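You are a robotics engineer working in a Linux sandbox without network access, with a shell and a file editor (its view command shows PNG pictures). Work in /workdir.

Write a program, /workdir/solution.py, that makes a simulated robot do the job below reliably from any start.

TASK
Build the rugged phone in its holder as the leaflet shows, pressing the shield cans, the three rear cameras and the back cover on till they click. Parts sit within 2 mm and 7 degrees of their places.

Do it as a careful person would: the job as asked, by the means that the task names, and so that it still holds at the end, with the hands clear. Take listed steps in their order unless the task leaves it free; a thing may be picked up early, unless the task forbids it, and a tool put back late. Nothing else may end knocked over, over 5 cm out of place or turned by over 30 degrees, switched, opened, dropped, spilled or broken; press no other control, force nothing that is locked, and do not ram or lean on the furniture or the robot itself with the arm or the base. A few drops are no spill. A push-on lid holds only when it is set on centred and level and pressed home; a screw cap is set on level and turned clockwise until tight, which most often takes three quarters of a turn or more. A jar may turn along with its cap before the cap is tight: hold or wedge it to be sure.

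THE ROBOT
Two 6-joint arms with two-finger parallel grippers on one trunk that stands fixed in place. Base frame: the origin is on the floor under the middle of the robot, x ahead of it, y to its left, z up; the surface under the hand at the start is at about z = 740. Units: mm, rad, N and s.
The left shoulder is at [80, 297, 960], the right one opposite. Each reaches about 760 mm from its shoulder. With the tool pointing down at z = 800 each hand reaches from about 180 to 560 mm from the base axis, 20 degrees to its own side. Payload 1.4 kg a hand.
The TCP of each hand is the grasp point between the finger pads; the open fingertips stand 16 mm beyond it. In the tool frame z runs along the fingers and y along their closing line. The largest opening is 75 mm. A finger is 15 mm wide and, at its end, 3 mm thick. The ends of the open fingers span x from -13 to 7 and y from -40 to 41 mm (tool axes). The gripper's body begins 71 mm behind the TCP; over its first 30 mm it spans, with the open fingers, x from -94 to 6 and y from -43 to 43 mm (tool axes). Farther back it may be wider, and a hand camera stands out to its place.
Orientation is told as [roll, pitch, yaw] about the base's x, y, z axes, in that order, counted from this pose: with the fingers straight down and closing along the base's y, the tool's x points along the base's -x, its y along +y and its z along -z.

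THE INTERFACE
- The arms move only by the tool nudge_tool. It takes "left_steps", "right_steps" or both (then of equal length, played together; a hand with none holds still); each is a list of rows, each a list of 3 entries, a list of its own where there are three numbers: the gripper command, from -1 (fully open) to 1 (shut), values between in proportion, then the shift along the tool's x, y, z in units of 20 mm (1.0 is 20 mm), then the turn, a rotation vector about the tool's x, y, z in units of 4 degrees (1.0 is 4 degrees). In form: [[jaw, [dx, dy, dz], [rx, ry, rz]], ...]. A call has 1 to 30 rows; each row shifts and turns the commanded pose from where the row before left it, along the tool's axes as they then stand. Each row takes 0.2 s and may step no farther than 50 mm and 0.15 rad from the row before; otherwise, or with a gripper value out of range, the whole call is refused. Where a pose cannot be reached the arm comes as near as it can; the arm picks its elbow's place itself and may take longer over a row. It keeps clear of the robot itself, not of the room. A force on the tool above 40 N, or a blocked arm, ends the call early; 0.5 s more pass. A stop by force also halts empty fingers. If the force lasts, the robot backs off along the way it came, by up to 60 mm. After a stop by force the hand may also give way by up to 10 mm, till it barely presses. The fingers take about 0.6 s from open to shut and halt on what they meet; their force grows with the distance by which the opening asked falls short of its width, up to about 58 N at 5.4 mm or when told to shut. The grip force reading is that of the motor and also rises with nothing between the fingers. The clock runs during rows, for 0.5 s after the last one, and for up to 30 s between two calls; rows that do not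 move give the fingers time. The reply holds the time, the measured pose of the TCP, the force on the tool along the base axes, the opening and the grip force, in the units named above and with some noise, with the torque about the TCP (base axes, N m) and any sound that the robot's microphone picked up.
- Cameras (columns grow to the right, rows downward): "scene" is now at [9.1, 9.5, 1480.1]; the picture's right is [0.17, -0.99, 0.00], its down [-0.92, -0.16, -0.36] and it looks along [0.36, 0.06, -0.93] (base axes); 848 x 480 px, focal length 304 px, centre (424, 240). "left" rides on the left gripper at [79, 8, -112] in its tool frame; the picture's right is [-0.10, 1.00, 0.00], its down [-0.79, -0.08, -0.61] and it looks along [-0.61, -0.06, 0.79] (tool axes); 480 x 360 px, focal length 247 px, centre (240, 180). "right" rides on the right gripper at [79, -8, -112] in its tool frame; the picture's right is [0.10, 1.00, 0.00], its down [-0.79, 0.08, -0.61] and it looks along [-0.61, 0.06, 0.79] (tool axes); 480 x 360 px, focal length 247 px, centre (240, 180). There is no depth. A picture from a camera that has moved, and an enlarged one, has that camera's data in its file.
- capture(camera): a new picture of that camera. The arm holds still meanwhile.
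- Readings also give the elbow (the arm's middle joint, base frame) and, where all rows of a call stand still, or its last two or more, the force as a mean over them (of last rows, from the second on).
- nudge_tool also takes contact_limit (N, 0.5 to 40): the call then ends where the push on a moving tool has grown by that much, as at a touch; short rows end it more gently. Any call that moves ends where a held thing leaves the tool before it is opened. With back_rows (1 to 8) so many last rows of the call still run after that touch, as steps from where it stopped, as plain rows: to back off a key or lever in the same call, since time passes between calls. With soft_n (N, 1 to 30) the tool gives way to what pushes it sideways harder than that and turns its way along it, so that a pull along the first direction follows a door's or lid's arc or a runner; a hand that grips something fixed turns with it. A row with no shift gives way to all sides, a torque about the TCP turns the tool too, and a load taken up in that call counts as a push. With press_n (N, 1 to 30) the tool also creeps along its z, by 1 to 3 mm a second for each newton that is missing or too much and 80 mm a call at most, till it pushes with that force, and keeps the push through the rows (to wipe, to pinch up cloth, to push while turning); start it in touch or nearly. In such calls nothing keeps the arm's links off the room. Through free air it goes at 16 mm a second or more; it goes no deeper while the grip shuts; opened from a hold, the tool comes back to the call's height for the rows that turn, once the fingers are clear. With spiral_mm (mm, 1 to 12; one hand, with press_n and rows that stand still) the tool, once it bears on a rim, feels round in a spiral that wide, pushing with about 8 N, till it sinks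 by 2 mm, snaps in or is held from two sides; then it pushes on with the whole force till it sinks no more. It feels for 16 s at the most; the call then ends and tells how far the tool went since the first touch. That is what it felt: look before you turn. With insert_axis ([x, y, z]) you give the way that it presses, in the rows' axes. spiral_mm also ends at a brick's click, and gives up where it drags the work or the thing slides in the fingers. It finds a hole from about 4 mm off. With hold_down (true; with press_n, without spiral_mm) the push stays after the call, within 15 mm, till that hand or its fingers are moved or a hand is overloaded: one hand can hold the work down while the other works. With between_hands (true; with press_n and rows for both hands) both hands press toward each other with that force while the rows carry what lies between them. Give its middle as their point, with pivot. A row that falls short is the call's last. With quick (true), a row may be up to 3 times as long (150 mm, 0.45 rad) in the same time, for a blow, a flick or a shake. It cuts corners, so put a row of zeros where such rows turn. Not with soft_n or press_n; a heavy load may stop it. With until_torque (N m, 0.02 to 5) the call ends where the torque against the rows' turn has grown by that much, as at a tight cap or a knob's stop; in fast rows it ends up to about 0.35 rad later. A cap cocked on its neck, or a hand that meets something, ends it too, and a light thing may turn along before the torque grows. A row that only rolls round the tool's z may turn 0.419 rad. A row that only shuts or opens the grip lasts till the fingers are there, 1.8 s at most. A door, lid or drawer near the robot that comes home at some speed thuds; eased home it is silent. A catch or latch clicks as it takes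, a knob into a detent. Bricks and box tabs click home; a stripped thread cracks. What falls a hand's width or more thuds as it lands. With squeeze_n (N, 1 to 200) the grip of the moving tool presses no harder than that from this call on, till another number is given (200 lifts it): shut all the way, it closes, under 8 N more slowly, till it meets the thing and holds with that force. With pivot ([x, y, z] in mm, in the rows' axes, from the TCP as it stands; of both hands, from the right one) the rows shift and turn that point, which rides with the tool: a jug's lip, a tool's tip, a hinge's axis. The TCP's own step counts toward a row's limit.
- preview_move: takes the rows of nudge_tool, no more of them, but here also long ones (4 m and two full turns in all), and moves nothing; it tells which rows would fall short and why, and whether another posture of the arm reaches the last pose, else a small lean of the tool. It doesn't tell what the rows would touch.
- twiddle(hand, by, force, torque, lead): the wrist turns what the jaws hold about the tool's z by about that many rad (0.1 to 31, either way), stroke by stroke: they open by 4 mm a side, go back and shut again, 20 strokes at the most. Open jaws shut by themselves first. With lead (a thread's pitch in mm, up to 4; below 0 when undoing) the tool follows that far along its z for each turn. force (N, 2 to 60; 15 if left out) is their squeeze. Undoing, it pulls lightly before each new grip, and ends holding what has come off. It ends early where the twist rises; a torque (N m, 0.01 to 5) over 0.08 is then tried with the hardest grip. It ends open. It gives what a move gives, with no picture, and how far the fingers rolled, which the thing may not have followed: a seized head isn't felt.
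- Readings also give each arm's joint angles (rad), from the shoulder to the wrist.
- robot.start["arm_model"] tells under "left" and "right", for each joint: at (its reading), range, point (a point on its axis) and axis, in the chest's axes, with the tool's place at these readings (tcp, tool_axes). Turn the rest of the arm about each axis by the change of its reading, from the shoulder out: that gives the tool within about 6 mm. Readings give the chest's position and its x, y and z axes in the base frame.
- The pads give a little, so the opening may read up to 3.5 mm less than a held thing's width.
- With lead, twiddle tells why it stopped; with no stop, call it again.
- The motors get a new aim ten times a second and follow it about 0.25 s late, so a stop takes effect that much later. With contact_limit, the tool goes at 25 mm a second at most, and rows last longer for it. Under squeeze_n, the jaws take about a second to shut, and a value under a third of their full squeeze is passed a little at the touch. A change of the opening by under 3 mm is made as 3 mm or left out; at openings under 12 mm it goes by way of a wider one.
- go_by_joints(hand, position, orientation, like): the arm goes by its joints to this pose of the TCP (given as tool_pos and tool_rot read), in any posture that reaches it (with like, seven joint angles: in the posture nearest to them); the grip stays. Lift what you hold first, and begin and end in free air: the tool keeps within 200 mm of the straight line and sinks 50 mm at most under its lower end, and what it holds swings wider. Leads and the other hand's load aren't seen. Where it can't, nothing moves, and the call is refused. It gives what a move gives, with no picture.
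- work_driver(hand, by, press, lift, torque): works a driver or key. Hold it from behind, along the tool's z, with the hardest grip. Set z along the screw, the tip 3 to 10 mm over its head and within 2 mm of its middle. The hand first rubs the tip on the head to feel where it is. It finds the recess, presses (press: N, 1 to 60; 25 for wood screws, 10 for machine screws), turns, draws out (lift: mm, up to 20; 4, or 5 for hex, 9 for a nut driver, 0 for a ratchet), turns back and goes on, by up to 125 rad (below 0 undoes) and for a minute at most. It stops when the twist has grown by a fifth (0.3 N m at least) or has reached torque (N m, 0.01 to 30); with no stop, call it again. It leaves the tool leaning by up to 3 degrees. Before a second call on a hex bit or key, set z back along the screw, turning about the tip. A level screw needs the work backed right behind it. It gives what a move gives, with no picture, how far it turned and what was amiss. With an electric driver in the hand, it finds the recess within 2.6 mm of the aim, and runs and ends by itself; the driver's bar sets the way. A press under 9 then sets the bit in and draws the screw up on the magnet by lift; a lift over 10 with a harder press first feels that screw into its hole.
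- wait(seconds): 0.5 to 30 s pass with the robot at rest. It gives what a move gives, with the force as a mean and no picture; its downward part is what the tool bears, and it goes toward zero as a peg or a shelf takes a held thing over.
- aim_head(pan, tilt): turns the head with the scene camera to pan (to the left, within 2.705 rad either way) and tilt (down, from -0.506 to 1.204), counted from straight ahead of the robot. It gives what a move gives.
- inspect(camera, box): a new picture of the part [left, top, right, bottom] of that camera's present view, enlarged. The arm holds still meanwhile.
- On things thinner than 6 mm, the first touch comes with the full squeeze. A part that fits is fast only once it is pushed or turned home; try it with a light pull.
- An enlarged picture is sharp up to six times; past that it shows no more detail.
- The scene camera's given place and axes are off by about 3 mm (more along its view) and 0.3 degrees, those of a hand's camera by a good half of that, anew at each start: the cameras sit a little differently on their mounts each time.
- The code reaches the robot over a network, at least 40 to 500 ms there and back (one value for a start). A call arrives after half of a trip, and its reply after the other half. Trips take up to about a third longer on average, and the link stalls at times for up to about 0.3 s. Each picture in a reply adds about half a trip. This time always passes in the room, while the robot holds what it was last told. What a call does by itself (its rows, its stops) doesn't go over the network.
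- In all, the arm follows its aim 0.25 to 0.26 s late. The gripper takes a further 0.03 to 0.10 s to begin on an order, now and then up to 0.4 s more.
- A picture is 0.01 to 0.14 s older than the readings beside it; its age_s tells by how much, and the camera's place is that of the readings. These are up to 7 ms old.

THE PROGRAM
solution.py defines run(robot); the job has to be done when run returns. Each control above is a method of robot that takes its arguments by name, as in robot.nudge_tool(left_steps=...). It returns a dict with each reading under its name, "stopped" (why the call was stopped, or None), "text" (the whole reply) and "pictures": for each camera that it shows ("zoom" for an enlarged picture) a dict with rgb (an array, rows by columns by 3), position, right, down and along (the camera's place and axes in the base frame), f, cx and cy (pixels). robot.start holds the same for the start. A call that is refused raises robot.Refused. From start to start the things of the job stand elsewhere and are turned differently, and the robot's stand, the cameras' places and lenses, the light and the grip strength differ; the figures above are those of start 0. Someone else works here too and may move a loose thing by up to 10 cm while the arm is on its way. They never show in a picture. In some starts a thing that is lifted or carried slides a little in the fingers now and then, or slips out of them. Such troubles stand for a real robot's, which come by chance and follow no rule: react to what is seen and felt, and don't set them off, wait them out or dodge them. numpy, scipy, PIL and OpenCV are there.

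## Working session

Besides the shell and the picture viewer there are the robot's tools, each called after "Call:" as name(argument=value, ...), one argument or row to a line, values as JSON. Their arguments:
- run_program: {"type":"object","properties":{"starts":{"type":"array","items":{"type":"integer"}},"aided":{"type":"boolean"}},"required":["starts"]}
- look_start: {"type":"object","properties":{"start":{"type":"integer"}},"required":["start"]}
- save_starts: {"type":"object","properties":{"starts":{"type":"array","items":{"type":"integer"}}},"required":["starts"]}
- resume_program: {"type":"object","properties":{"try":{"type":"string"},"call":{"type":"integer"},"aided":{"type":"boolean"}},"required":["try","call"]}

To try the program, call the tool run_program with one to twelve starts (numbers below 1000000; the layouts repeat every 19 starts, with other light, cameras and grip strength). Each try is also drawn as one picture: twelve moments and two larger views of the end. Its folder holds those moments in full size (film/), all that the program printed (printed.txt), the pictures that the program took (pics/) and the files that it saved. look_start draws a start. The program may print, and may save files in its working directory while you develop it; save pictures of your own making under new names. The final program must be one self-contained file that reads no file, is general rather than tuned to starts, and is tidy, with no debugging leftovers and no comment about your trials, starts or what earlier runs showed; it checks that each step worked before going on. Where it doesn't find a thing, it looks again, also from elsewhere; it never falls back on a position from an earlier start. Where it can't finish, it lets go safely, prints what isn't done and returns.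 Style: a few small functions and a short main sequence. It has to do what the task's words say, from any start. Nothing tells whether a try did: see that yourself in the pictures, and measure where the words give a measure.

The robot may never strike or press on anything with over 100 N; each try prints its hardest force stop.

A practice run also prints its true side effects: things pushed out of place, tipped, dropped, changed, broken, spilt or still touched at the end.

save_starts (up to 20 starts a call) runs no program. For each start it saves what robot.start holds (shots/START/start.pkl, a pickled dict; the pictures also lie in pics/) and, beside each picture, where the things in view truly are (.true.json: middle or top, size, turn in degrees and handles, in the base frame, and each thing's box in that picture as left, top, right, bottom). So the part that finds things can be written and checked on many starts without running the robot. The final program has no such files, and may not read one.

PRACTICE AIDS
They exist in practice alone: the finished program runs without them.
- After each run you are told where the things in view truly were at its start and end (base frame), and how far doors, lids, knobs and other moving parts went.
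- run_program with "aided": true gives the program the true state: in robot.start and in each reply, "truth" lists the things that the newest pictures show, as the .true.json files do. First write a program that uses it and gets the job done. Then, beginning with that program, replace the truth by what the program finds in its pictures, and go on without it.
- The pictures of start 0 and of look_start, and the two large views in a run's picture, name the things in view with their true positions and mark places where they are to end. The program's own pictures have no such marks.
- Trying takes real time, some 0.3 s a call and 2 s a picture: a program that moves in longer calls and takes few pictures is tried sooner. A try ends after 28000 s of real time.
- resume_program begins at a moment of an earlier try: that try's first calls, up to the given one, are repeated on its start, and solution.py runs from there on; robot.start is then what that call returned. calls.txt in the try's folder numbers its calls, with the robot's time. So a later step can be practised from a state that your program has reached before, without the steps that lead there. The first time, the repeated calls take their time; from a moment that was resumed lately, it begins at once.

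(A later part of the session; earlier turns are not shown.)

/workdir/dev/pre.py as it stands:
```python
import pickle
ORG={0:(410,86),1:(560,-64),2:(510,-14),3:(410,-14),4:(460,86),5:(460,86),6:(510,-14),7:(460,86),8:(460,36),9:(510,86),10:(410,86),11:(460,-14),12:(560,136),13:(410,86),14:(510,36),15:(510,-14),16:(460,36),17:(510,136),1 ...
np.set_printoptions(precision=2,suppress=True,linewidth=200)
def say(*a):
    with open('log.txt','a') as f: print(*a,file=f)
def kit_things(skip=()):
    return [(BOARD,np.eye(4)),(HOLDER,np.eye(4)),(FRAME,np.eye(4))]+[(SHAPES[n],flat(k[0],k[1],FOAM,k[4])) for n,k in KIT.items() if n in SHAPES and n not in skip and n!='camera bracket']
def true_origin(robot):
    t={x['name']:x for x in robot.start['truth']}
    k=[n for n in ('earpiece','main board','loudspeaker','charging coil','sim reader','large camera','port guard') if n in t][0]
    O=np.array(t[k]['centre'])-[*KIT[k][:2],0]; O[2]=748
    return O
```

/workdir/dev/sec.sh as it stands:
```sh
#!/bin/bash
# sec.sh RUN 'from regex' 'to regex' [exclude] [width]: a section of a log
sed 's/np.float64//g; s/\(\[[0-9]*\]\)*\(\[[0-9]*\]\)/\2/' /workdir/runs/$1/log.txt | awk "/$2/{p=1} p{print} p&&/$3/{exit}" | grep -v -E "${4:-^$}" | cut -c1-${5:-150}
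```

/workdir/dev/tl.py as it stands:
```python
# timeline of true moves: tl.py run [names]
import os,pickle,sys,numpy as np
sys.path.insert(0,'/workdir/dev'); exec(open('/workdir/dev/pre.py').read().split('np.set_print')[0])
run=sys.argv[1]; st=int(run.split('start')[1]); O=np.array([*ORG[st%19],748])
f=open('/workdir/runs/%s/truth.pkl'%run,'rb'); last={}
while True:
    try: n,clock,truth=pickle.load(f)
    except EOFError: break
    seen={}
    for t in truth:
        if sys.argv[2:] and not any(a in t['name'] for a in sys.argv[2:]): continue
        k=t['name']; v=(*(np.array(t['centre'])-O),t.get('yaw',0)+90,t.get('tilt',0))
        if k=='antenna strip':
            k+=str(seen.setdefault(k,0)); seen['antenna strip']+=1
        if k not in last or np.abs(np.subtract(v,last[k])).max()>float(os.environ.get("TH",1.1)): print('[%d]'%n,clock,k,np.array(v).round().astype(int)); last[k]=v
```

```bash
cd /workdir; X='settle'; dev/sec.sh 054_start21 '^long shield' 'DONE' $X 150 | head -14; dev/sec.sh 054_start25 '^far ant' 'DONE' $X 150 | tail -12; dev/sec.sh 054_start30 '^small cam' 'DONE' $X 150 | tail -12;  dev/sec.sh 054_start34 '^battery' 'DONE' $X 150 | tail -14; python3 dev/tl.py 054_start21 'long'; python3 dev/tl.py 054_start25 'antenna'; python3 dev/tl.py 054_start34 'battery'
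```

```text
long shield can left 0 10 cost 0.23 [(22.0), (12.0)]  clock 451.4
[45]    see [0.82 0.81] 0.81 [ 0.12 -0.24  0.  ] [-0.  -0.2 -0. ]
[46]    see [0.81 0.81] 0.75 [0.   0.01 0.  ] [-0.  -0.2 -0.1]
  gripped 8.8 of 10 in hand [-0.21  0.04  0.58] [ 0.11 -0.2  -0.34]
  down 0 rim 2.5 2.7 [0.8  0.72] [0.36 0.08 1.82] [-0.2  0.2 -0. ] F [-2.8  1.2  0.9]  width 8.8
  released [ 0.34 -0.21  1.69] [ 1.08 -0.64  3.37] -0.2
[47]    see [0.8  0.73] 0.22 [-0.11 -0.87 -0.01] [ 0.4  0.1 -3.7] | 0.91 [ 2.87 -1.07  0.13] [-0.1 -4.6 -4. ]
  left [ 3.23 -0.99  1.33] [-0.1 -4.5 -4. ]
FAILED long shield can the long shield can lies amiss [('left', 21.8), ('right', 74.9)] False
[52]   examined long shield can [0.9 0.1 0.9 0.1] [-13.48  36.46  20.73] -3.9 lean 4.8 evidence 0.72 ground [19.19 21.66]
AGAIN long shield can [ 2.95 -0.92  1.58] [ 1.1 -4.6 -3.9]
long shield can left 0 10 cost 0.69 [(22.0), (12.0)]  clock 523.0
[53]    see [0.83 0.8 ] 0.82 [ 0.09 -0.03  0.  ] [-0.1 -0.  -0. ]
[54]    see [0.81 0.78] 0.72 [-0.02  0.01  0.  ] [-0.1 -0.   0.1]
AGAIN far antenna strip [ 0.21 -0.19  0.2 ] [ 0.5 -6.1  0.4]
far antenna strip right 90 30 cost 5.14 [(12.0), (12.0)]  clock 1022.5
[76]    see [0.77 0.58] 0.63 [0.03 0.13 0.  ] [ 0.   0.  -0.1]
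[77]    see [0.77 0.58] 0.57 [-0.    0.07  0.  ] [-0.  0.  0.]
[78]    see [0.77 0.57] 0.42 [-0.16 -0.12 -0.  ] [ 0.   0.  -0.4] ev 0.26
[79]    see [0.77 0.57] 0.44 [-0.26  0.05 -0.  ] [-0.   0.  -0.3] ev 0.25
  gripped 4.0 of 5 in hand [ 0.48  0.27 -0.42] [-0.02  0.07 -0.19]
  down 0 rim 1.5 1.7 [0.78 0.67] [-0.1  -0.13  0.45] [ 0.4  0.  -0.1] F [-5.4 -1.7  0.1]  width 4.0
  released [0.95 0.14 0.54] [-0.55 -0.36  0.34] 0.2
[80]    see [0.77 0.57] 0.67 [0.14 0.65 0.02] [-0.   0.4 -1.2]
  left [0.04 0.52 0.02] [-0.   0.4 -1.2]
DONE far antenna strip 981
[55]    see [0.72 0.67] 0.72 [-0.04 -0.    0.  ] [-0.1  0.   0.2]
  gripped 10.9 of 12 in hand [-0.21  0.27  0.43] [-0.02  0.06  0.06]
  down 0 rim 1.4 2.3 [0.72 0.67] [ 0.28 -0.58  0.54] [-0.   0.1 -0.2] F [ 0.5 -0.5  2. ]  width 10.9
  released [ 0.1  -0.08  0.5 ] [ 2.48 -1.01  1.91] -0.1
[56]    see [0.77 0.37] 0.38 [-0.37  0.57 -0.02] [-1.1  0.2  0.4] | 0.7 [-1.64  3.76 -0.15] [-1.5  0.6 -0.2]
  left [-1.35  3.18  1.05] [-1.4  0.7 -0.4]
FAILED small camera the small camera lies amiss [('left', 19.9), ('right', 75.0)] False
[61]   examined small camera [0.87 0.86 0.87 0.86] [23.42 54.13 20.19] -0.2 lean 0.3 evidence 0.3 ground [19.02 19.04]
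[62]   level 0.82 [24.06 53.87 19.05] -0.2
  on [ 0.21 -0.6   0.88] 
  press left 15 True [-2.   0.8  0. ]
DONE small camera 612
FAILED battery the battery lies amiss [('left', 46.9), ('right', 66.1)] False
[87]   examined battery [0.9  0.32 0.59 0.29] [ 2.64 -9.51 17.11] 0.1 lean 3.3 evidence 0.62 ground [15.45 17.9 ]
[88]   level 0.76 [ 2.37 -9.82 17.9 ] 0.6
AGAIN battery [2.37 0.18 2.5 ] [ 0.6 -0.9  0.6]
battery right 90 15 cost 0.54 [(21.0), (12.0)]  clock 1284.6
[89]    see [0.74 0.61] 0.7 [ 0.28  0.66 -0.97] [ 0.3 -0.2 -0.5]
[90]    see [0.72 0.6 ] 0.75 [ 0.06 -0.21  0.2 ] [ 0.3 -0.7  0.1]
[91]    see [0.73 0.6 ] 0.78 [-0.02 -0.08  0.14] [ 0.1 -0.6  0.1]
  gripped 53.0 of 54 in hand [-0.26 -1.24 -0.39] [-0.6  -0.17  0.08]
  down 0 rim 9.4 1.7 [0.75 0.6 ] [0.39 0.37 1.22] [ 0.2 -0.1  0.1] F [4.3 3.2 1.8]  width 53.0
  released [0.1  0.08 0.3 ] [1.17 0.97 3.23] 0.0
[92]    see [0.74 0.61] 0.89 [-0.13 -0.58  0.13] [ 0.2  0.  -0. ]
  left [ 0.27 -0.21  0.13] [0.2 0.  0.1]
DONE battery 1154
[0] None long shield can [-27 225  10   0   0]
[46] None long shield can [-19  40  27   0   1]
[46] None long shield can [-17  37  23   0   1]
[46] None long shield can [-14  37  23  -4   4]
[54] None long shield can [-17  38  30   0   2]
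[54] None long shield can [-16  37  23   0   2]
[54] None long shield can [-16  37  23  -2   0]
[73] None long shield can [-16  36  21  -1   0]
[0] None antenna strip0 [ -12 -315   11    0    0]
[0] None antenna strip1 [ -57 -315   11    0    0]
[69] None antenna strip0 [32 12 28  0  1]
[69] None antenna strip0 [31 15 22  0  2]
[69] None antenna strip0 [33 13 20  0  2]
[69] None antenna strip0 [33 14 19  0  0]
[79] None antenna strip0 [31 13 27  0  4]
[79] None antenna strip0 [33 14 19  0  2]
[79] None antenna strip0 [33 14 19  0  0]
[82] None antenna strip1 [-32 -38  29   0   1]
[82] None antenna strip1 [-33 -34  19   0   1]
[0] None flat battery [  13 -168   12    0    0]
[81] None flat battery [ -3 -11  29   0   2]
[81] None flat battery [ 1 -9 21  0  0]
[81] None flat battery [ 2 -8 21  0  3]
[91] None flat battery [ -2 -10  31   0   2]
[91] None flat battery [ 1 -9 19  0  0]
```

```bash
cd /workdir; for s in 21 26 27 30; do dev/sec.sh 054_start$s 'search camera bracket' 'tips' 'settle|tips' 170; python3 dev/tl.py 054_start$s bracket | head -3; done; dev/sec.sh 054_start30 '^camera bracket' 'gripped' settle 170
```

```text
[10]  search camera bracket [-132.  160.    0.] 0.137 [-165.85   52.31    0.  ] 90
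[15]   examined camera bracket [0.31 0.15 0.12 0.04] [-155.41   49.45    8.31] 87.3 lean 20.1 evidence -0.61 ground [14.43 23.55]
  not found: this is not the camera bracket
[16]  search camera bracket [-150   90    0] 0.154 [-166.15   52.31    0.  ] 90
[21]   examined camera bracket [0.14 0.06 0.12 0.1 ] [-166.26   50.12   18.37] -90.1 lean 17.6 evidence -0.6 ground [14.57 23.55]
  not found: this is not the camera bracket
[22]  search camera bracket [-150  260    0] 0.458 [-156.92  340.      0.  ] -114
[27]   examined camera bracket [0.58 0.03 0.34 0.04] [-156.43  341.11    0.46] -113.0 lean 0.2 evidence 0.6 ground [-8.  0.]
[28]   level 0.56 [-156.16  341.15    0.01] -112.9
[0] None camera bracket [-156  341    3  247    0]
[70] None camera bracket [-160  281   11   75    0]
[70] None camera bracket [-160  281    3   75    0]
[10]  search camera bracket [-132.  160.    0.] 0.164 [  1.85 166.15   0.  ] -180
[15]   examined camera bracket [0.32 0.05 0.39 0.01] [  8.39 161.68   2.59] 179.9 lean 9.6 evidence -0.07 ground [ 9.3 11.8]
  not found: this is not the camera bracket
[16]  search camera bracket [-150   90    0] 0.117 [ -7.69 180.     0.  ] 90
  not found: nothing here looks like the camera bracket
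[17]  search camera bracket [-150  260    0] 0.425 [-178.46  342.31    0.  ] -150
[22]   examined camera bracket [0.64 0.03 0.41 0.02] [-178.24  341.92    0.69] -151.9 lean 0.2 evidence 0.75 ground [-8.  0.]
[23]   level 0.51 [-178.07  342.32    0.02] -152.0
[0] None camera bracket [-178  342    3  208    0]
[58] None camera bracket [-160  280   11   90    0]
[58] None camera bracket [-160  280    3   90    1]
[10]  search camera bracket [-132.  160.    0.] 0.183 [-134.31  159.23    0.  ] 0
[15]   examined camera bracket [0.18 0.01 0.2  0.14] [-132.07  159.33   -2.61] -1.2 lean 7.0 evidence -0.33 ground [0.   7.85]
  not found: this is not the camera bracket
[16]  search camera bracket [-150   90    0] 0.145 [ -8.46 186.15   0.  ] 90
[21]   examined camera bracket [0. 0. 0. 0.] [ -3.24 176.62 -27.93] -0.0 lean 20.0 evidence 0.0 ground [ 0.   10.65]
  not found: this is not the camera bracket
[22]  search camera bracket [-150  260    0] 0.489 [-162.31  260.      0.  ] -18
[27]   examined camera bracket [0.77 0.03 0.5  0.02] [-161.38  260.19    0.63] -16.0 lean 0.3 evidence 0.62 ground [0. 0.]
[28]   level 0.65 [-161.12  260.5     0.03] -16.2
[0] None camera bracket [-161  260    3  -16    0]
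[58] None camera bracket [ 0 47 39  0  1]
[58] None camera bracket [ 0 48 22  0  0]
[10]  search camera bracket [-132.  160.    0.] 0.157 [  1.85 166.15   0.  ] -180
[15]   examined camera bracket [0.27 0.11 0.25 0.08] [-16.31 162.01   9.97] -1.6 lean 21.5 evidence -0.21 ground [ 0.  11.8]
  not found: this is not the camera bracket
[16]  search camera bracket [-150   90    0] 0.112 [-151.54   83.08    0.  ] 96
  not found: nothing here looks like the camera bracket
[17]  search camera bracket [-150  260    0] 0.256 [-170.77  286.15    0.  ] -48
[22]   examined camera bracket [0.61 0.03 0.4  0.04] [-170.56  285.      0.95] -48.4 lean 0.8 evidence 0.68 ground [0. 0.]
[23]   level 0.52 [-170.42  284.89    0.06] -48.4
[0] None camera bracket [-170  285    3  -49    0]
[51] None camera bracket [-153  235    3  -47    0]
[77] None camera bracket [-1 48 40  0  0]
camera bracket left 0 5 cost 0.2 [(22.0), (12.0)]  clock 722.4
[63]    see [0.97 0.97] 0.03 [-0.11 -0.38 -0.05] [-0.   0.  -0.9] | 0.08 [-0.54 -3.4  -0.11] [-0.   0.   1.7] ev -0.62
FAILED camera bracket the camera bracket is not where it was [('left', 56.9), ('right', 75.0)] False
[68]   examined camera bracket [0. 0. 0. 0.] [-161.53  285.56  -18.6 ] -48.4 lean 9.0 evidence 0.0 ground [0. 0.]
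  not found: this is not the camera bracket
[69]  search camera bracket [-170.42  284.89    0.  ] 0.251 [-154.26  236.43    0.  ] -48
[74]   examined camera bracket [0.72 0.04 0.42 0.05] [-152.96  235.73    0.48] -46.5 lean 0.4 evidence 0.67 ground [0. 0.]
[75]   level 0.66 [-152.75  235.74    0.1 ] -46.5
AGAIN camera bracket [-152.75  188.24  -18.75] [  0.2  -0.1 -46.5]
camera bracket left 0 5 cost 0.2 [(22.0), (12.0)]  clock 769.8
[76]    see [0.88 0.9 ] 0.52 [-0.22 -0.24  0.6 ] [-0.1  0.1 -0.1]
[77]    see [0.86 0.87] 0.45 [ 0.17 -0.16 -0.07] [-0.1  0.1 -0. ] ev 0.59
  gripped 34.0 of 35 in hand [-0.61 -0.65 -0.28] [-0.11  0.32 -0.23]
```

```bash
cd /workdir; cat > dev/st3.py <<'E'
import re,sys,glob,numpy as np
np.set_printoptions(precision=2,suppress=True,linewidth=200)
R=[];D={};L=[]
for f in sum((sorted(glob.glob('/workdir/runs/%s*/log.txt'%a)) for a in sys.argv[1:]),[]):
    name=None
    for l in open(f):
        l=re.sub(r'^(\[\d+\])+','',l.replace('np.float64',''))
        m=re.match(r'([a-z ]+) (left|right) (\d+) (-?\d+) cost',l)
        if m: name=m[1]; via='via' in l
        v=[np.array(x.split(),float) for x in re.findall(r'\[([-\d. e]+)\]',l)]
        if l.startswith('  released'): R.append(np.r_[v[0],v[1]])
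        if l.startswith('  down') and not via: D.setdefault(name,[]).append((int(l.split()[1]),*v[1]))
        if l.startswith('  left') and not via: L.append(v[0])
if R:
    R=np.array(R); print('n',len(R)); print('pct',np.percentile(R,(1,10,50,90,99),axis=0),sep='\n')
    print('relax up>1.2',(R[:,2]>1.2).sum(),'open up>2',(R[:,5]>2).sum(),'open down<-1',(R[:,5]<-1).sum(),'open aside>1.5',(np.hypot(R[:,3],R[:,4])>1.5).sum())
for k,v in D.items():
    v=np.array(v); print('%-20s n %d retries %d z'%(k,(v[:,0]==0).sum(),(v[:,0]>0).sum()),np.sort(v[:,3]).round(1))
E
python3 dev/st3.py 054
```

```text
n 174
pct
[[-0.43 -0.84 -0.41 -0.64 -1.63 -0.35]
 [-0.16 -0.27 -0.11 -0.09 -0.83  0.2 ]
 [ 0.16  0.05  0.2   0.78 -0.08  1.07]
 [ 0.87  0.44  0.99  1.99  0.89  3.35]
 [ 1.7   0.97  2.86  3.1   1.82  5.21]]
relax up>1.2 16 open up>2 50 open down<-1 0 open aside>1.5 43
main board           n 8 retries 4 z [0.5 0.7 1.  1.1 1.2 1.3 1.3 1.4 8.3 8.4 8.6 8.7]
headphone socket     n 8 retries 3 z [0.1 0.4 0.4 0.4 0.4 0.6 0.6 0.8 2.8 2.8 3. ]
earpiece             n 8 retries 1 z [-0.4 -0.2 -0.2 -0.   0.1  0.4  0.7  0.9  2.2]
selfie camera        n 8 retries 1 z [-0.1  0.   0.1  0.1  0.4  0.5  0.9  1.   2.6]
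long shield can      n 9 retries 0 z [1.1 1.3 1.4 1.4 1.4 1.6 1.6 1.8 1.8]
short shield can     n 8 retries 0 z [1.  1.2 1.2 1.3 1.4 1.6 1.7 2.5]
large camera         n 8 retries 0 z [0.2 0.5 0.5 0.7 1.  1.  1.7 1.9]
medium camera        n 8 retries 1 z [-0.6  0.   0.8  0.9  1.1  1.1  1.3  1.5  1.6]
small camera         n 8 retries 0 z [-0.7 -0.6 -0.1  0.2  0.5  0.9  1.3  1.4]
camera bracket       n 8 retries 2 z [0.1 0.3 0.3 0.6 0.7 0.8 0.8 1.2 3.4 3.6]
loudspeaker          n 8 retries 0 z [-0.3 -0.1 -0.   0.1  0.2  0.3  0.4  1.6]
vibration motor      n 8 retries 1 z [-0.8 -0.6 -0.1 -0.1  0.3  0.4  0.4  1.   2.6]
sim reader           n 8 retries 2 z [-0.2 -0.1  0.   0.   0.3  0.3  0.5  1.1  2.   2.6]
charge port board    n 8 retries 2 z [0.2 0.5 0.5 0.6 0.7 0.8 1.  1.6 9.1 9.4]
port guard           n 8 retries 3 z [-0.6 -0.4 -0.1 -0.   0.1  0.2  0.4  0.4  0.7  3.4  3.5]
far antenna strip    n 9 retries 1 z [-1.2 -0.4 -0.4 -0.3 -0.3 -0.1  0.2  0.4  1.   1.8]
near antenna strip   n 8 retries 0 z [-0.4 -0.  -0.   0.1  0.1  0.3  0.3  0.8]
battery              n 9 retries 1 z [-0.7 -0.6  0.   0.1  0.2  0.5  0.6  0.7  0.8  1.2]
charging coil        n 8 retries 1 z [-0.3  0.3  0.3  0.5  0.6  0.7  0.9  1.6  2. ]
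back cover           n 14 retries 13 z [0.1 0.2 0.4 0.8 0.8 0.8 0.9 0.9 1.  1.  1.1 1.1 1.2 1.3 1.4 1.5 1.6 1.9 2.2 2.3 2.9 3.  3.  3.9 3.9 4.  4. ]
```

```bash
cd /workdir; ls; wc -l src/*.py; cat src/a_head.py src/b_model.py src/c_geom.py
```

```text
dev
pics
runs
shots
solution.py
src
src_043
src_048
start0
v
    7 src/a_head.py
  146 src/b_model.py
   44 src/c_geom.py
  296 src/d_vision.py
  363 src/e_arm.py
  149 src/f_plan.py
  362 src/g_job.py
 1367 total
from collections import Counter
from contextlib import suppress

import cv2
import numpy as np
from scipy.spatial.transform import Rotation


# ---------------------------------------------------------------- shapes
# Lengths are in mm. The "mat frame" has its origin on the mat under the phone's middle, x across the phone and
# y toward its camera end. A shape is a list of upright solids, turned as the part lies in the phone.

MAT, TABLE, PINK, NAVY = (85, 145, 200), (165, 160, 150), (230, 175, 185), (40, 50, 110)
WHITE, SILVER, STEEL, GREY = (232, 228, 212), (205, 203, 200), (120, 145, 170), (135, 135, 137)
DARK, CHARCOAL, BLACK, ORANGE, BROWN = (70, 70, 70), (60, 60, 60), (50, 50, 50), (228, 128, 48), (150, 75, 30)
PCB, GREEN, RED, BLUE, GOLD = (42, 72, 145), (35, 115, 55), (235, 95, 85), (65, 100, 195), (205, 165, 75)
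FOAM, FLOOR, PCB_TOP, WALL, PIN_TOP = 7.85, 15.4, 1.45, 2.5, 26.5
SIDES = (-1, 1)


def box(x, y, sx, sy, z0, z1, top, side=None, corner=0.0):
    """One solid: middle, half sizes, heights, corner radius, colour of its top and of its sides."""
    return [[x, y, sx / 2, sy / 2, z0, z1, corner, *top, *(side or np.multiply(top, 0.75))]]


def disc(x, y, d, z0, z1, top, side=None):
    return box(x, y, d, d, z0, z1, top, side, d / 2)


def label(x, y, sx, sy, z, colour, corner=0.0):
    return box(x, y, sx, sy, z - 0.3, z + 0.05, colour, colour, corner)


def dot(x, y, d, z, colour):
    return label(x, y, d, d, z, colour, d / 2)


def join(shapes):
    return sum(shapes, [])


def fence(x, y, sx, sy, z0, z1, thick, colour, side):
    """Four walls round an opening of sx by sy."""
    return join(box(x + s * (sx + thick) / 2, y, thick, sy + 2 * thick, z0, z1, colour, side)
                + box(x, y + s * (sy + thick) / 2, sx, thick, z0, z1, colour, side) for s in SIDES)


def pocket(x, y, sx, sy, floor=ORANGE, wall=BROWN):
    return label(x, y, sx + 0.5, sy + 0.5, FLOOR, floor) + fence(x, y, sx + 0.5, sy + 0.5, FLOOR, FLOOR + 1.5, 1.1, GREY, wall) \
        + fence(x, y, sx + 2.7, sy + 2.7, FLOOR, FLOOR + WALL, 0.4, GREY, GREY)


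def socket(x, y, sx, sy):
    top = PCB_TOP + WALL
    return label(x, y, sx + 0.8, sy + 0.8, PCB_TOP, BLACK) + fence(x, y, sx + 0.8, sy + 0.8, PCB_TOP, top - 1.15, 0.9, SILVER, BLACK) \
        + fence(x, y, sx + 2.6, sy + 2.6, top - 1.2, top, 0.35, SILVER, SILVER) + fence(x, y, sx + 3.3, sy + 3.3, PCB_TOP, top, 0.03, SILVER, PCB)


def lens(size, ring):
    return box(0, 0, size - 0.15, size - 0.15, 0, 5.7, SILVER, STEEL, 1) + label(0, 0, size - 1.45, size - 1.45, 6.45, BLACK) \
        + disc(0, 0, size - 2.3, 6.5, 8.35, ring) + dot(0, 0, size - 4.55, 8.35, BLACK) + dot(0, 0, size * 0.29, 8.4, NAVY)


def can(size, columns, colour, side):
    return box(0, 0, size - 0.2, 9.8, 0, 3.7, colour, side, 1) \
        + join(dot(4 * k - 2 * columns + 2, 2 * s, 0.95, 3.95, DARK) for k in range(columns) for s in SIDES)


def window(x0, x1, x, size):
    """The strip of the bracket's plate from x0 to x1, with a square window at x."""
    return join(box((a + b) / 2, 0, b - a, 35, 3.9, 5.5, CHARCOAL) for a, b in ((x0, x - size / 2), (x + size / 2, x1))) \
        + join(box(x, (a + b) / 2, size, b - a, 3.9, 5.5, CHARCOAL) for a, b in ((-17.5, 6.5 - size / 2), (6.5 + size / 2, 17.5)))


MAT_SHAPE = box(-62.2, 0, 328.6, 698.8, -8, 0, MAT, (150, 130, 90), 5)
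MAT_MIDDLE = np.array([*MAT_SHAPE[0][:2], 0])
HOLDER = box(0, 0, 108, 198, 0, 11.55, WHITE, (170, 175, 170), 7) + join(
    box(45.25 * a, 78.4 * b, 6.1, 30, 11.55, 14.8, WHITE) + box(26.8 * a, 90.3 * b, 30.9, 6.1, 11.55, 14.8, WHITE) for a in SIDES for b in SIDES)
FRAME = box(0, 0, 81.8, 171.9, 11.55, FLOOR, GREY, BLACK, 10) + join(
    box(38.1 * s, 0, 1.5, 151.5, FLOOR, FLOOR + WALL, GREY, DARK) + box(0, 83.1 * s, 61.5, 1.5, FLOOR, FLOOR + WALL, GREY, DARK) for s in SIDES) \
    + pocket(26, 74, 12, 12) + pocket(0, 74, 20, 12) + pocket(-26, 74, 15, 12) + pocket(26.25, -56.5, 17.5, 15) + pocket(-21, -56.5, 28, 15) \
    + pocket(32.6, 14, 5, 20) + pocket(-32.6, -34, 5, 20) + pocket(0, -10, 54, 70, DARK, BLACK) + dot(5, -56.5, 13.5, FLOOR + 1.45, ORANGE) \
    + join(disc(x, y, 2.9, FLOOR, 25.4, GOLD, (150, 105, 30)) for x, y in ((30, 36.5), (-32.5, 36.5), (32.5, -34), (-32.5, 14), (17, -72), (-12, -72)))
ANTENNA = box(0, 0, 4.95, 20, 0, 6.15, GREEN, corner=1) + join(label(0, 4.72 * k, 3.1, 3.1, 6.2, (240, 210, 110)) for k in (-1.5, -0.5, 0.5, 1.5))
SHAPES = {
    'main board': box(0, 0, 71.9, 35, 0, PCB_TOP, PCB, corner=2) + socket(22.5, 6.5, 12, 12) + socket(1, 6.5, 14, 14)
    + socket(-23, 6.5, 17, 17) + socket(14, -10.5, 17, 10) + socket(-16, -10.5, 24, 10),
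    'headphone socket': box(0, 0, 14.95, 11.9, 0, 6.3, WHITE, corner=1) + label(0, 0, 5.4, 11.3, 6.35, BLACK),
    'earpiece': box(0, 0, 19.75, 11.75, 0, 6.35, BLACK, corner=1) + label(0, 0, 16.1, 8.55, 6.4, (150, 150, 145), 2),
    'selfie camera': box(0, 0, 11.8, 11.8, 0, 5.3, BLACK, corner=1) + disc(0, 0, 8, 5.3, 6.9, BLACK) + dot(0, 0, 2.6, 6.9, NAVY),
    'long shield can': can(24, 5, SILVER, STEEL),
    'short shield can': can(17, 3, GOLD, (115, 115, 70)),
    'large camera': lens(17, BLACK),
    'medium camera': lens(14, BLUE),
    'small camera': lens(12, (200, 55, 45)),
    'camera bracket': window(-36, -10, -23, 18.6) + window(-10, 12, 1, 15.6) + window(12, 36, 22.5, 13.6),
    'loudspeaker': box(0, 0, 27.75, 14.7, 0, 6.8, BLACK, corner=1) + label(0, 0, 22.55, 10.6, 6.85, (150, 150, 145), 2.5),
    'vibration motor': disc(0, 0, 12.9, 0, 6, (170, 170, 165), STEEL) + dot(0, 0, 9.1, 6.55, BLUE),
    'sim reader': box(0, 0, 17.25, 14.65, 0, 5.8, SILVER, STEEL, 1) + label(0, 0, 14.75, 6.05, 5.9, (85, 80, 65)),
    'charge port board': box(0, 0, 46, 14, 0, PCB_TOP, PCB, corner=1) + box(0.1, -3.3, 8.6, 7.6, PCB_TOP, 4.35, (185, 180, 172), GREY, 1),
    'port guard': box(0, 0, 50, 14.1, 3.9, 5.45, WHITE, corner=1.5) + join(box(21.7 * s, 0, 1.5, 11.7, 0, 3.9, WHITE) for s in SIDES)
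    + dot(17, 2.1, 3.9, 5.45, GREY) + dot(-12, 2.1, 3.9, 5.45, GREY),
    'far antenna strip': ANTENNA,
    'near antenna strip': ANTENNA,
    'battery': box(0, 0, 53.9, 70.1, 0, 7, (215, 212, 212), (160, 170, 185), 2) + label(0, 30.45, 52.3, 7.65, 7, RED)
    + box(0, 36.6, 12, 3.8, 0.8, 4.3, (205, 125, 50)),
    'charging coil': box(0, 0, 72, 56, 0, 1.4, DARK, corner=2.5) + disc(0, 0, 41.6, 1.4, 4.4, (190, 120, 70), (110, 60, 30)) + dot(0, 0, 16.6, 4.4, DARK),
    'back cover': box(0, 3, 82, 172, 0, 14.5, (225, 115, 60), (160, 70, 30), 9) + box(0, 57.2, 68.4, 24, 14.5, 15.6, BLACK, corner=4)
    + box(0, 0, 25.5, 70, 14.5, 23.5, BLACK, corner=4),
}
# The kit's foam blocks: middle, size, and the turn in degrees of the part that belongs on each.
KIT = {
    'main board': (3, 160, 49.8, 21.8, 0), 'headphone socket': (43, 322, 12, 9, 0), 'earpiece': (43, 225, 9, 17, 90),
    'selfie camera': (43, 275, 9, 9, 0), 'long shield can': (-27, 225, 21, 7, 0), 'short shield can': (-27, 275, 7, 14, 90),
    'large camera': (-97, 225, 14, 14, 0), 'medium camera': (-97, 275, 11, 11, 0), 'small camera': (-97, 322, 9, 9, 0),
    'camera bracket': (-132, 160, 69.9, 30, 0), 'loudspeaker': (43, -255, 25, 12, 0), 'vibration motor': (43, -315, 10, 10, 0),
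    'sim reader': (-22, -255, 12, 14.5, 90), 'charge port board': (-127, -255, 35.9, 9.9, 0), 'port guard': (-127, -315, 45.9, 10.8, 0),
    'far antenna strip': (-12, -315, 4.9, 17, 0), 'near antenna strip': (-57, -315, 4.9, 17, 0),
    'battery': (13, -170, 39.9, 54, 0), 'charging coil': (-122, -170, 53.9, 40, 0),
}
BOARD = MAT_SHAPE + join(box(x, y, sx, sy, 0, FOAM, PINK, (185, 140, 160)) for x, y, sx, sy, _ in KIT.values())
# The parts in the leaflet's order: the place in the phone, the part that it is measured from, the width to grip
# across x and across y (0: not that way), and how far above its underside the fingers end, either way or each way.
PARTS = {
    'main board': ((0, 47.5, 17.5), None, (0, 35), -0.4),
    'headphone socket': ((-26, 74, FLOOR), None, (15, 12), 2.9),
    'earpiece': ((0, 74, FLOOR), None, (20, 12), 2.9),
    'selfie camera': ((26, 74, FLOOR), None, (12, 12), 3.0),
    'long shield can': ((-16, -10.5, PCB_TOP), 'main board', (24, 10), 1.5),
    'short shield can': ((14, -10.5, PCB_TOP), 'main board', (17, 10), 1.5),
    'large camera': ((-23, 6.5, PCB_TOP), 'main board', (17, 17), 2.6),
    'medium camera': ((1, 6.5, PCB_TOP), 'main board', (14, 14), 2.6),
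    'small camera': ((22.5, 6.5, PCB_TOP), 'main board', (12, 12), 2.6),
    'camera bracket': ((0, 47.5, 17.4 + PCB_TOP), None, (72, 35), (2.2, 3.4)),
    'loudspeaker': ((-21, -56.5, FLOOR), None, (28, 15), 3.2),
    'vibration motor': ((5, -56.5, FLOOR), None, (13, 13), 2.8),
    'sim reader': ((26.25, -56.5, FLOOR), None, (17.5, 15), 2.7),
    'charge port board': ((0, -74.1, 17.4), None, (46, 14), -0.6),
    'port guard': ((0, -74.1, 17.4 + PCB_TOP), None, (50, 14), (2.2, 3.4)),
    'far antenna strip': ((32.6, 14, FLOOR), None, (5, 20), 2.9),
    'near antenna strip': ((-32.6, -34, FLOOR), None, (5, 20), 2.9),
    'battery': ((0, -10, FLOOR), None, (54, 70), 2.8),
    'charging coil': ((0, -10, FLOOR + 7), None, (41.6, 41.6), 1.75),
    'back cover': ((0, -3, FLOOR), None, (25.5, 70), 16),
}
ROUND = ('vibration motor', 'charging coil')
FIRM = (BOARD, HOLDER, FRAME, SHAPES['main board'])
THIN = ('main board', 'charge port board')
# Parts that come down at a slant toward y, to pass their neighbours, and parts that the fingers may open only so far round.
SLANTS, SNUG = {'battery': -0.17}, {'charging coil': 8}
# Wide parts, whose size in a picture tells how far off they are.
FLAT = (*THIN, 'camera bracket', 'port guard', 'battery', 'charging coil')
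CLICKS = ('long shield can', 'short shield can', 'large camera', 'medium camera', 'small camera', 'back cover')
# ---------------------------------------------------------------- poses

def pose(p=(0, 0, 0), rotation=np.eye(3)):
    T = np.eye(4)
    T[:3, :3], T[:3, 3] = rotation, p
    return T


def turn(axes, *degrees):
    return Rotation.from_euler(axes, degrees if len(degrees) > 1 else degrees[0], degrees=True).as_matrix()


def flat(x, y, z, yaw=0.0):
    return pose((x, y, z), turn('z', yaw))


def inv(T):
    return pose(-T[:3, :3].T @ T[:3, 3], T[:3, :3].T)


def carry(T, points):
    return np.asarray(points, float) @ T[:3, :3].T + T[:3, 3]


def step_pose(step):
    return pose(step[:3], Rotation.from_rotvec(step[3:]).as_matrix())


def step_of(T):
    return np.r_[T[:3, 3], Rotation.from_matrix(T[:3, :3]).as_rotvec()]


def yaw_of(T):
    return np.degrees(np.arctan2(T[1, 0], T[0, 0]))


def lean_of(T):
    return np.degrees(np.arccos(np.clip(T[2, 2], -1, 1)))


def unit(v):
    return v / (np.linalg.norm(v, axis=-1, keepdims=True) + 1e-9)
```

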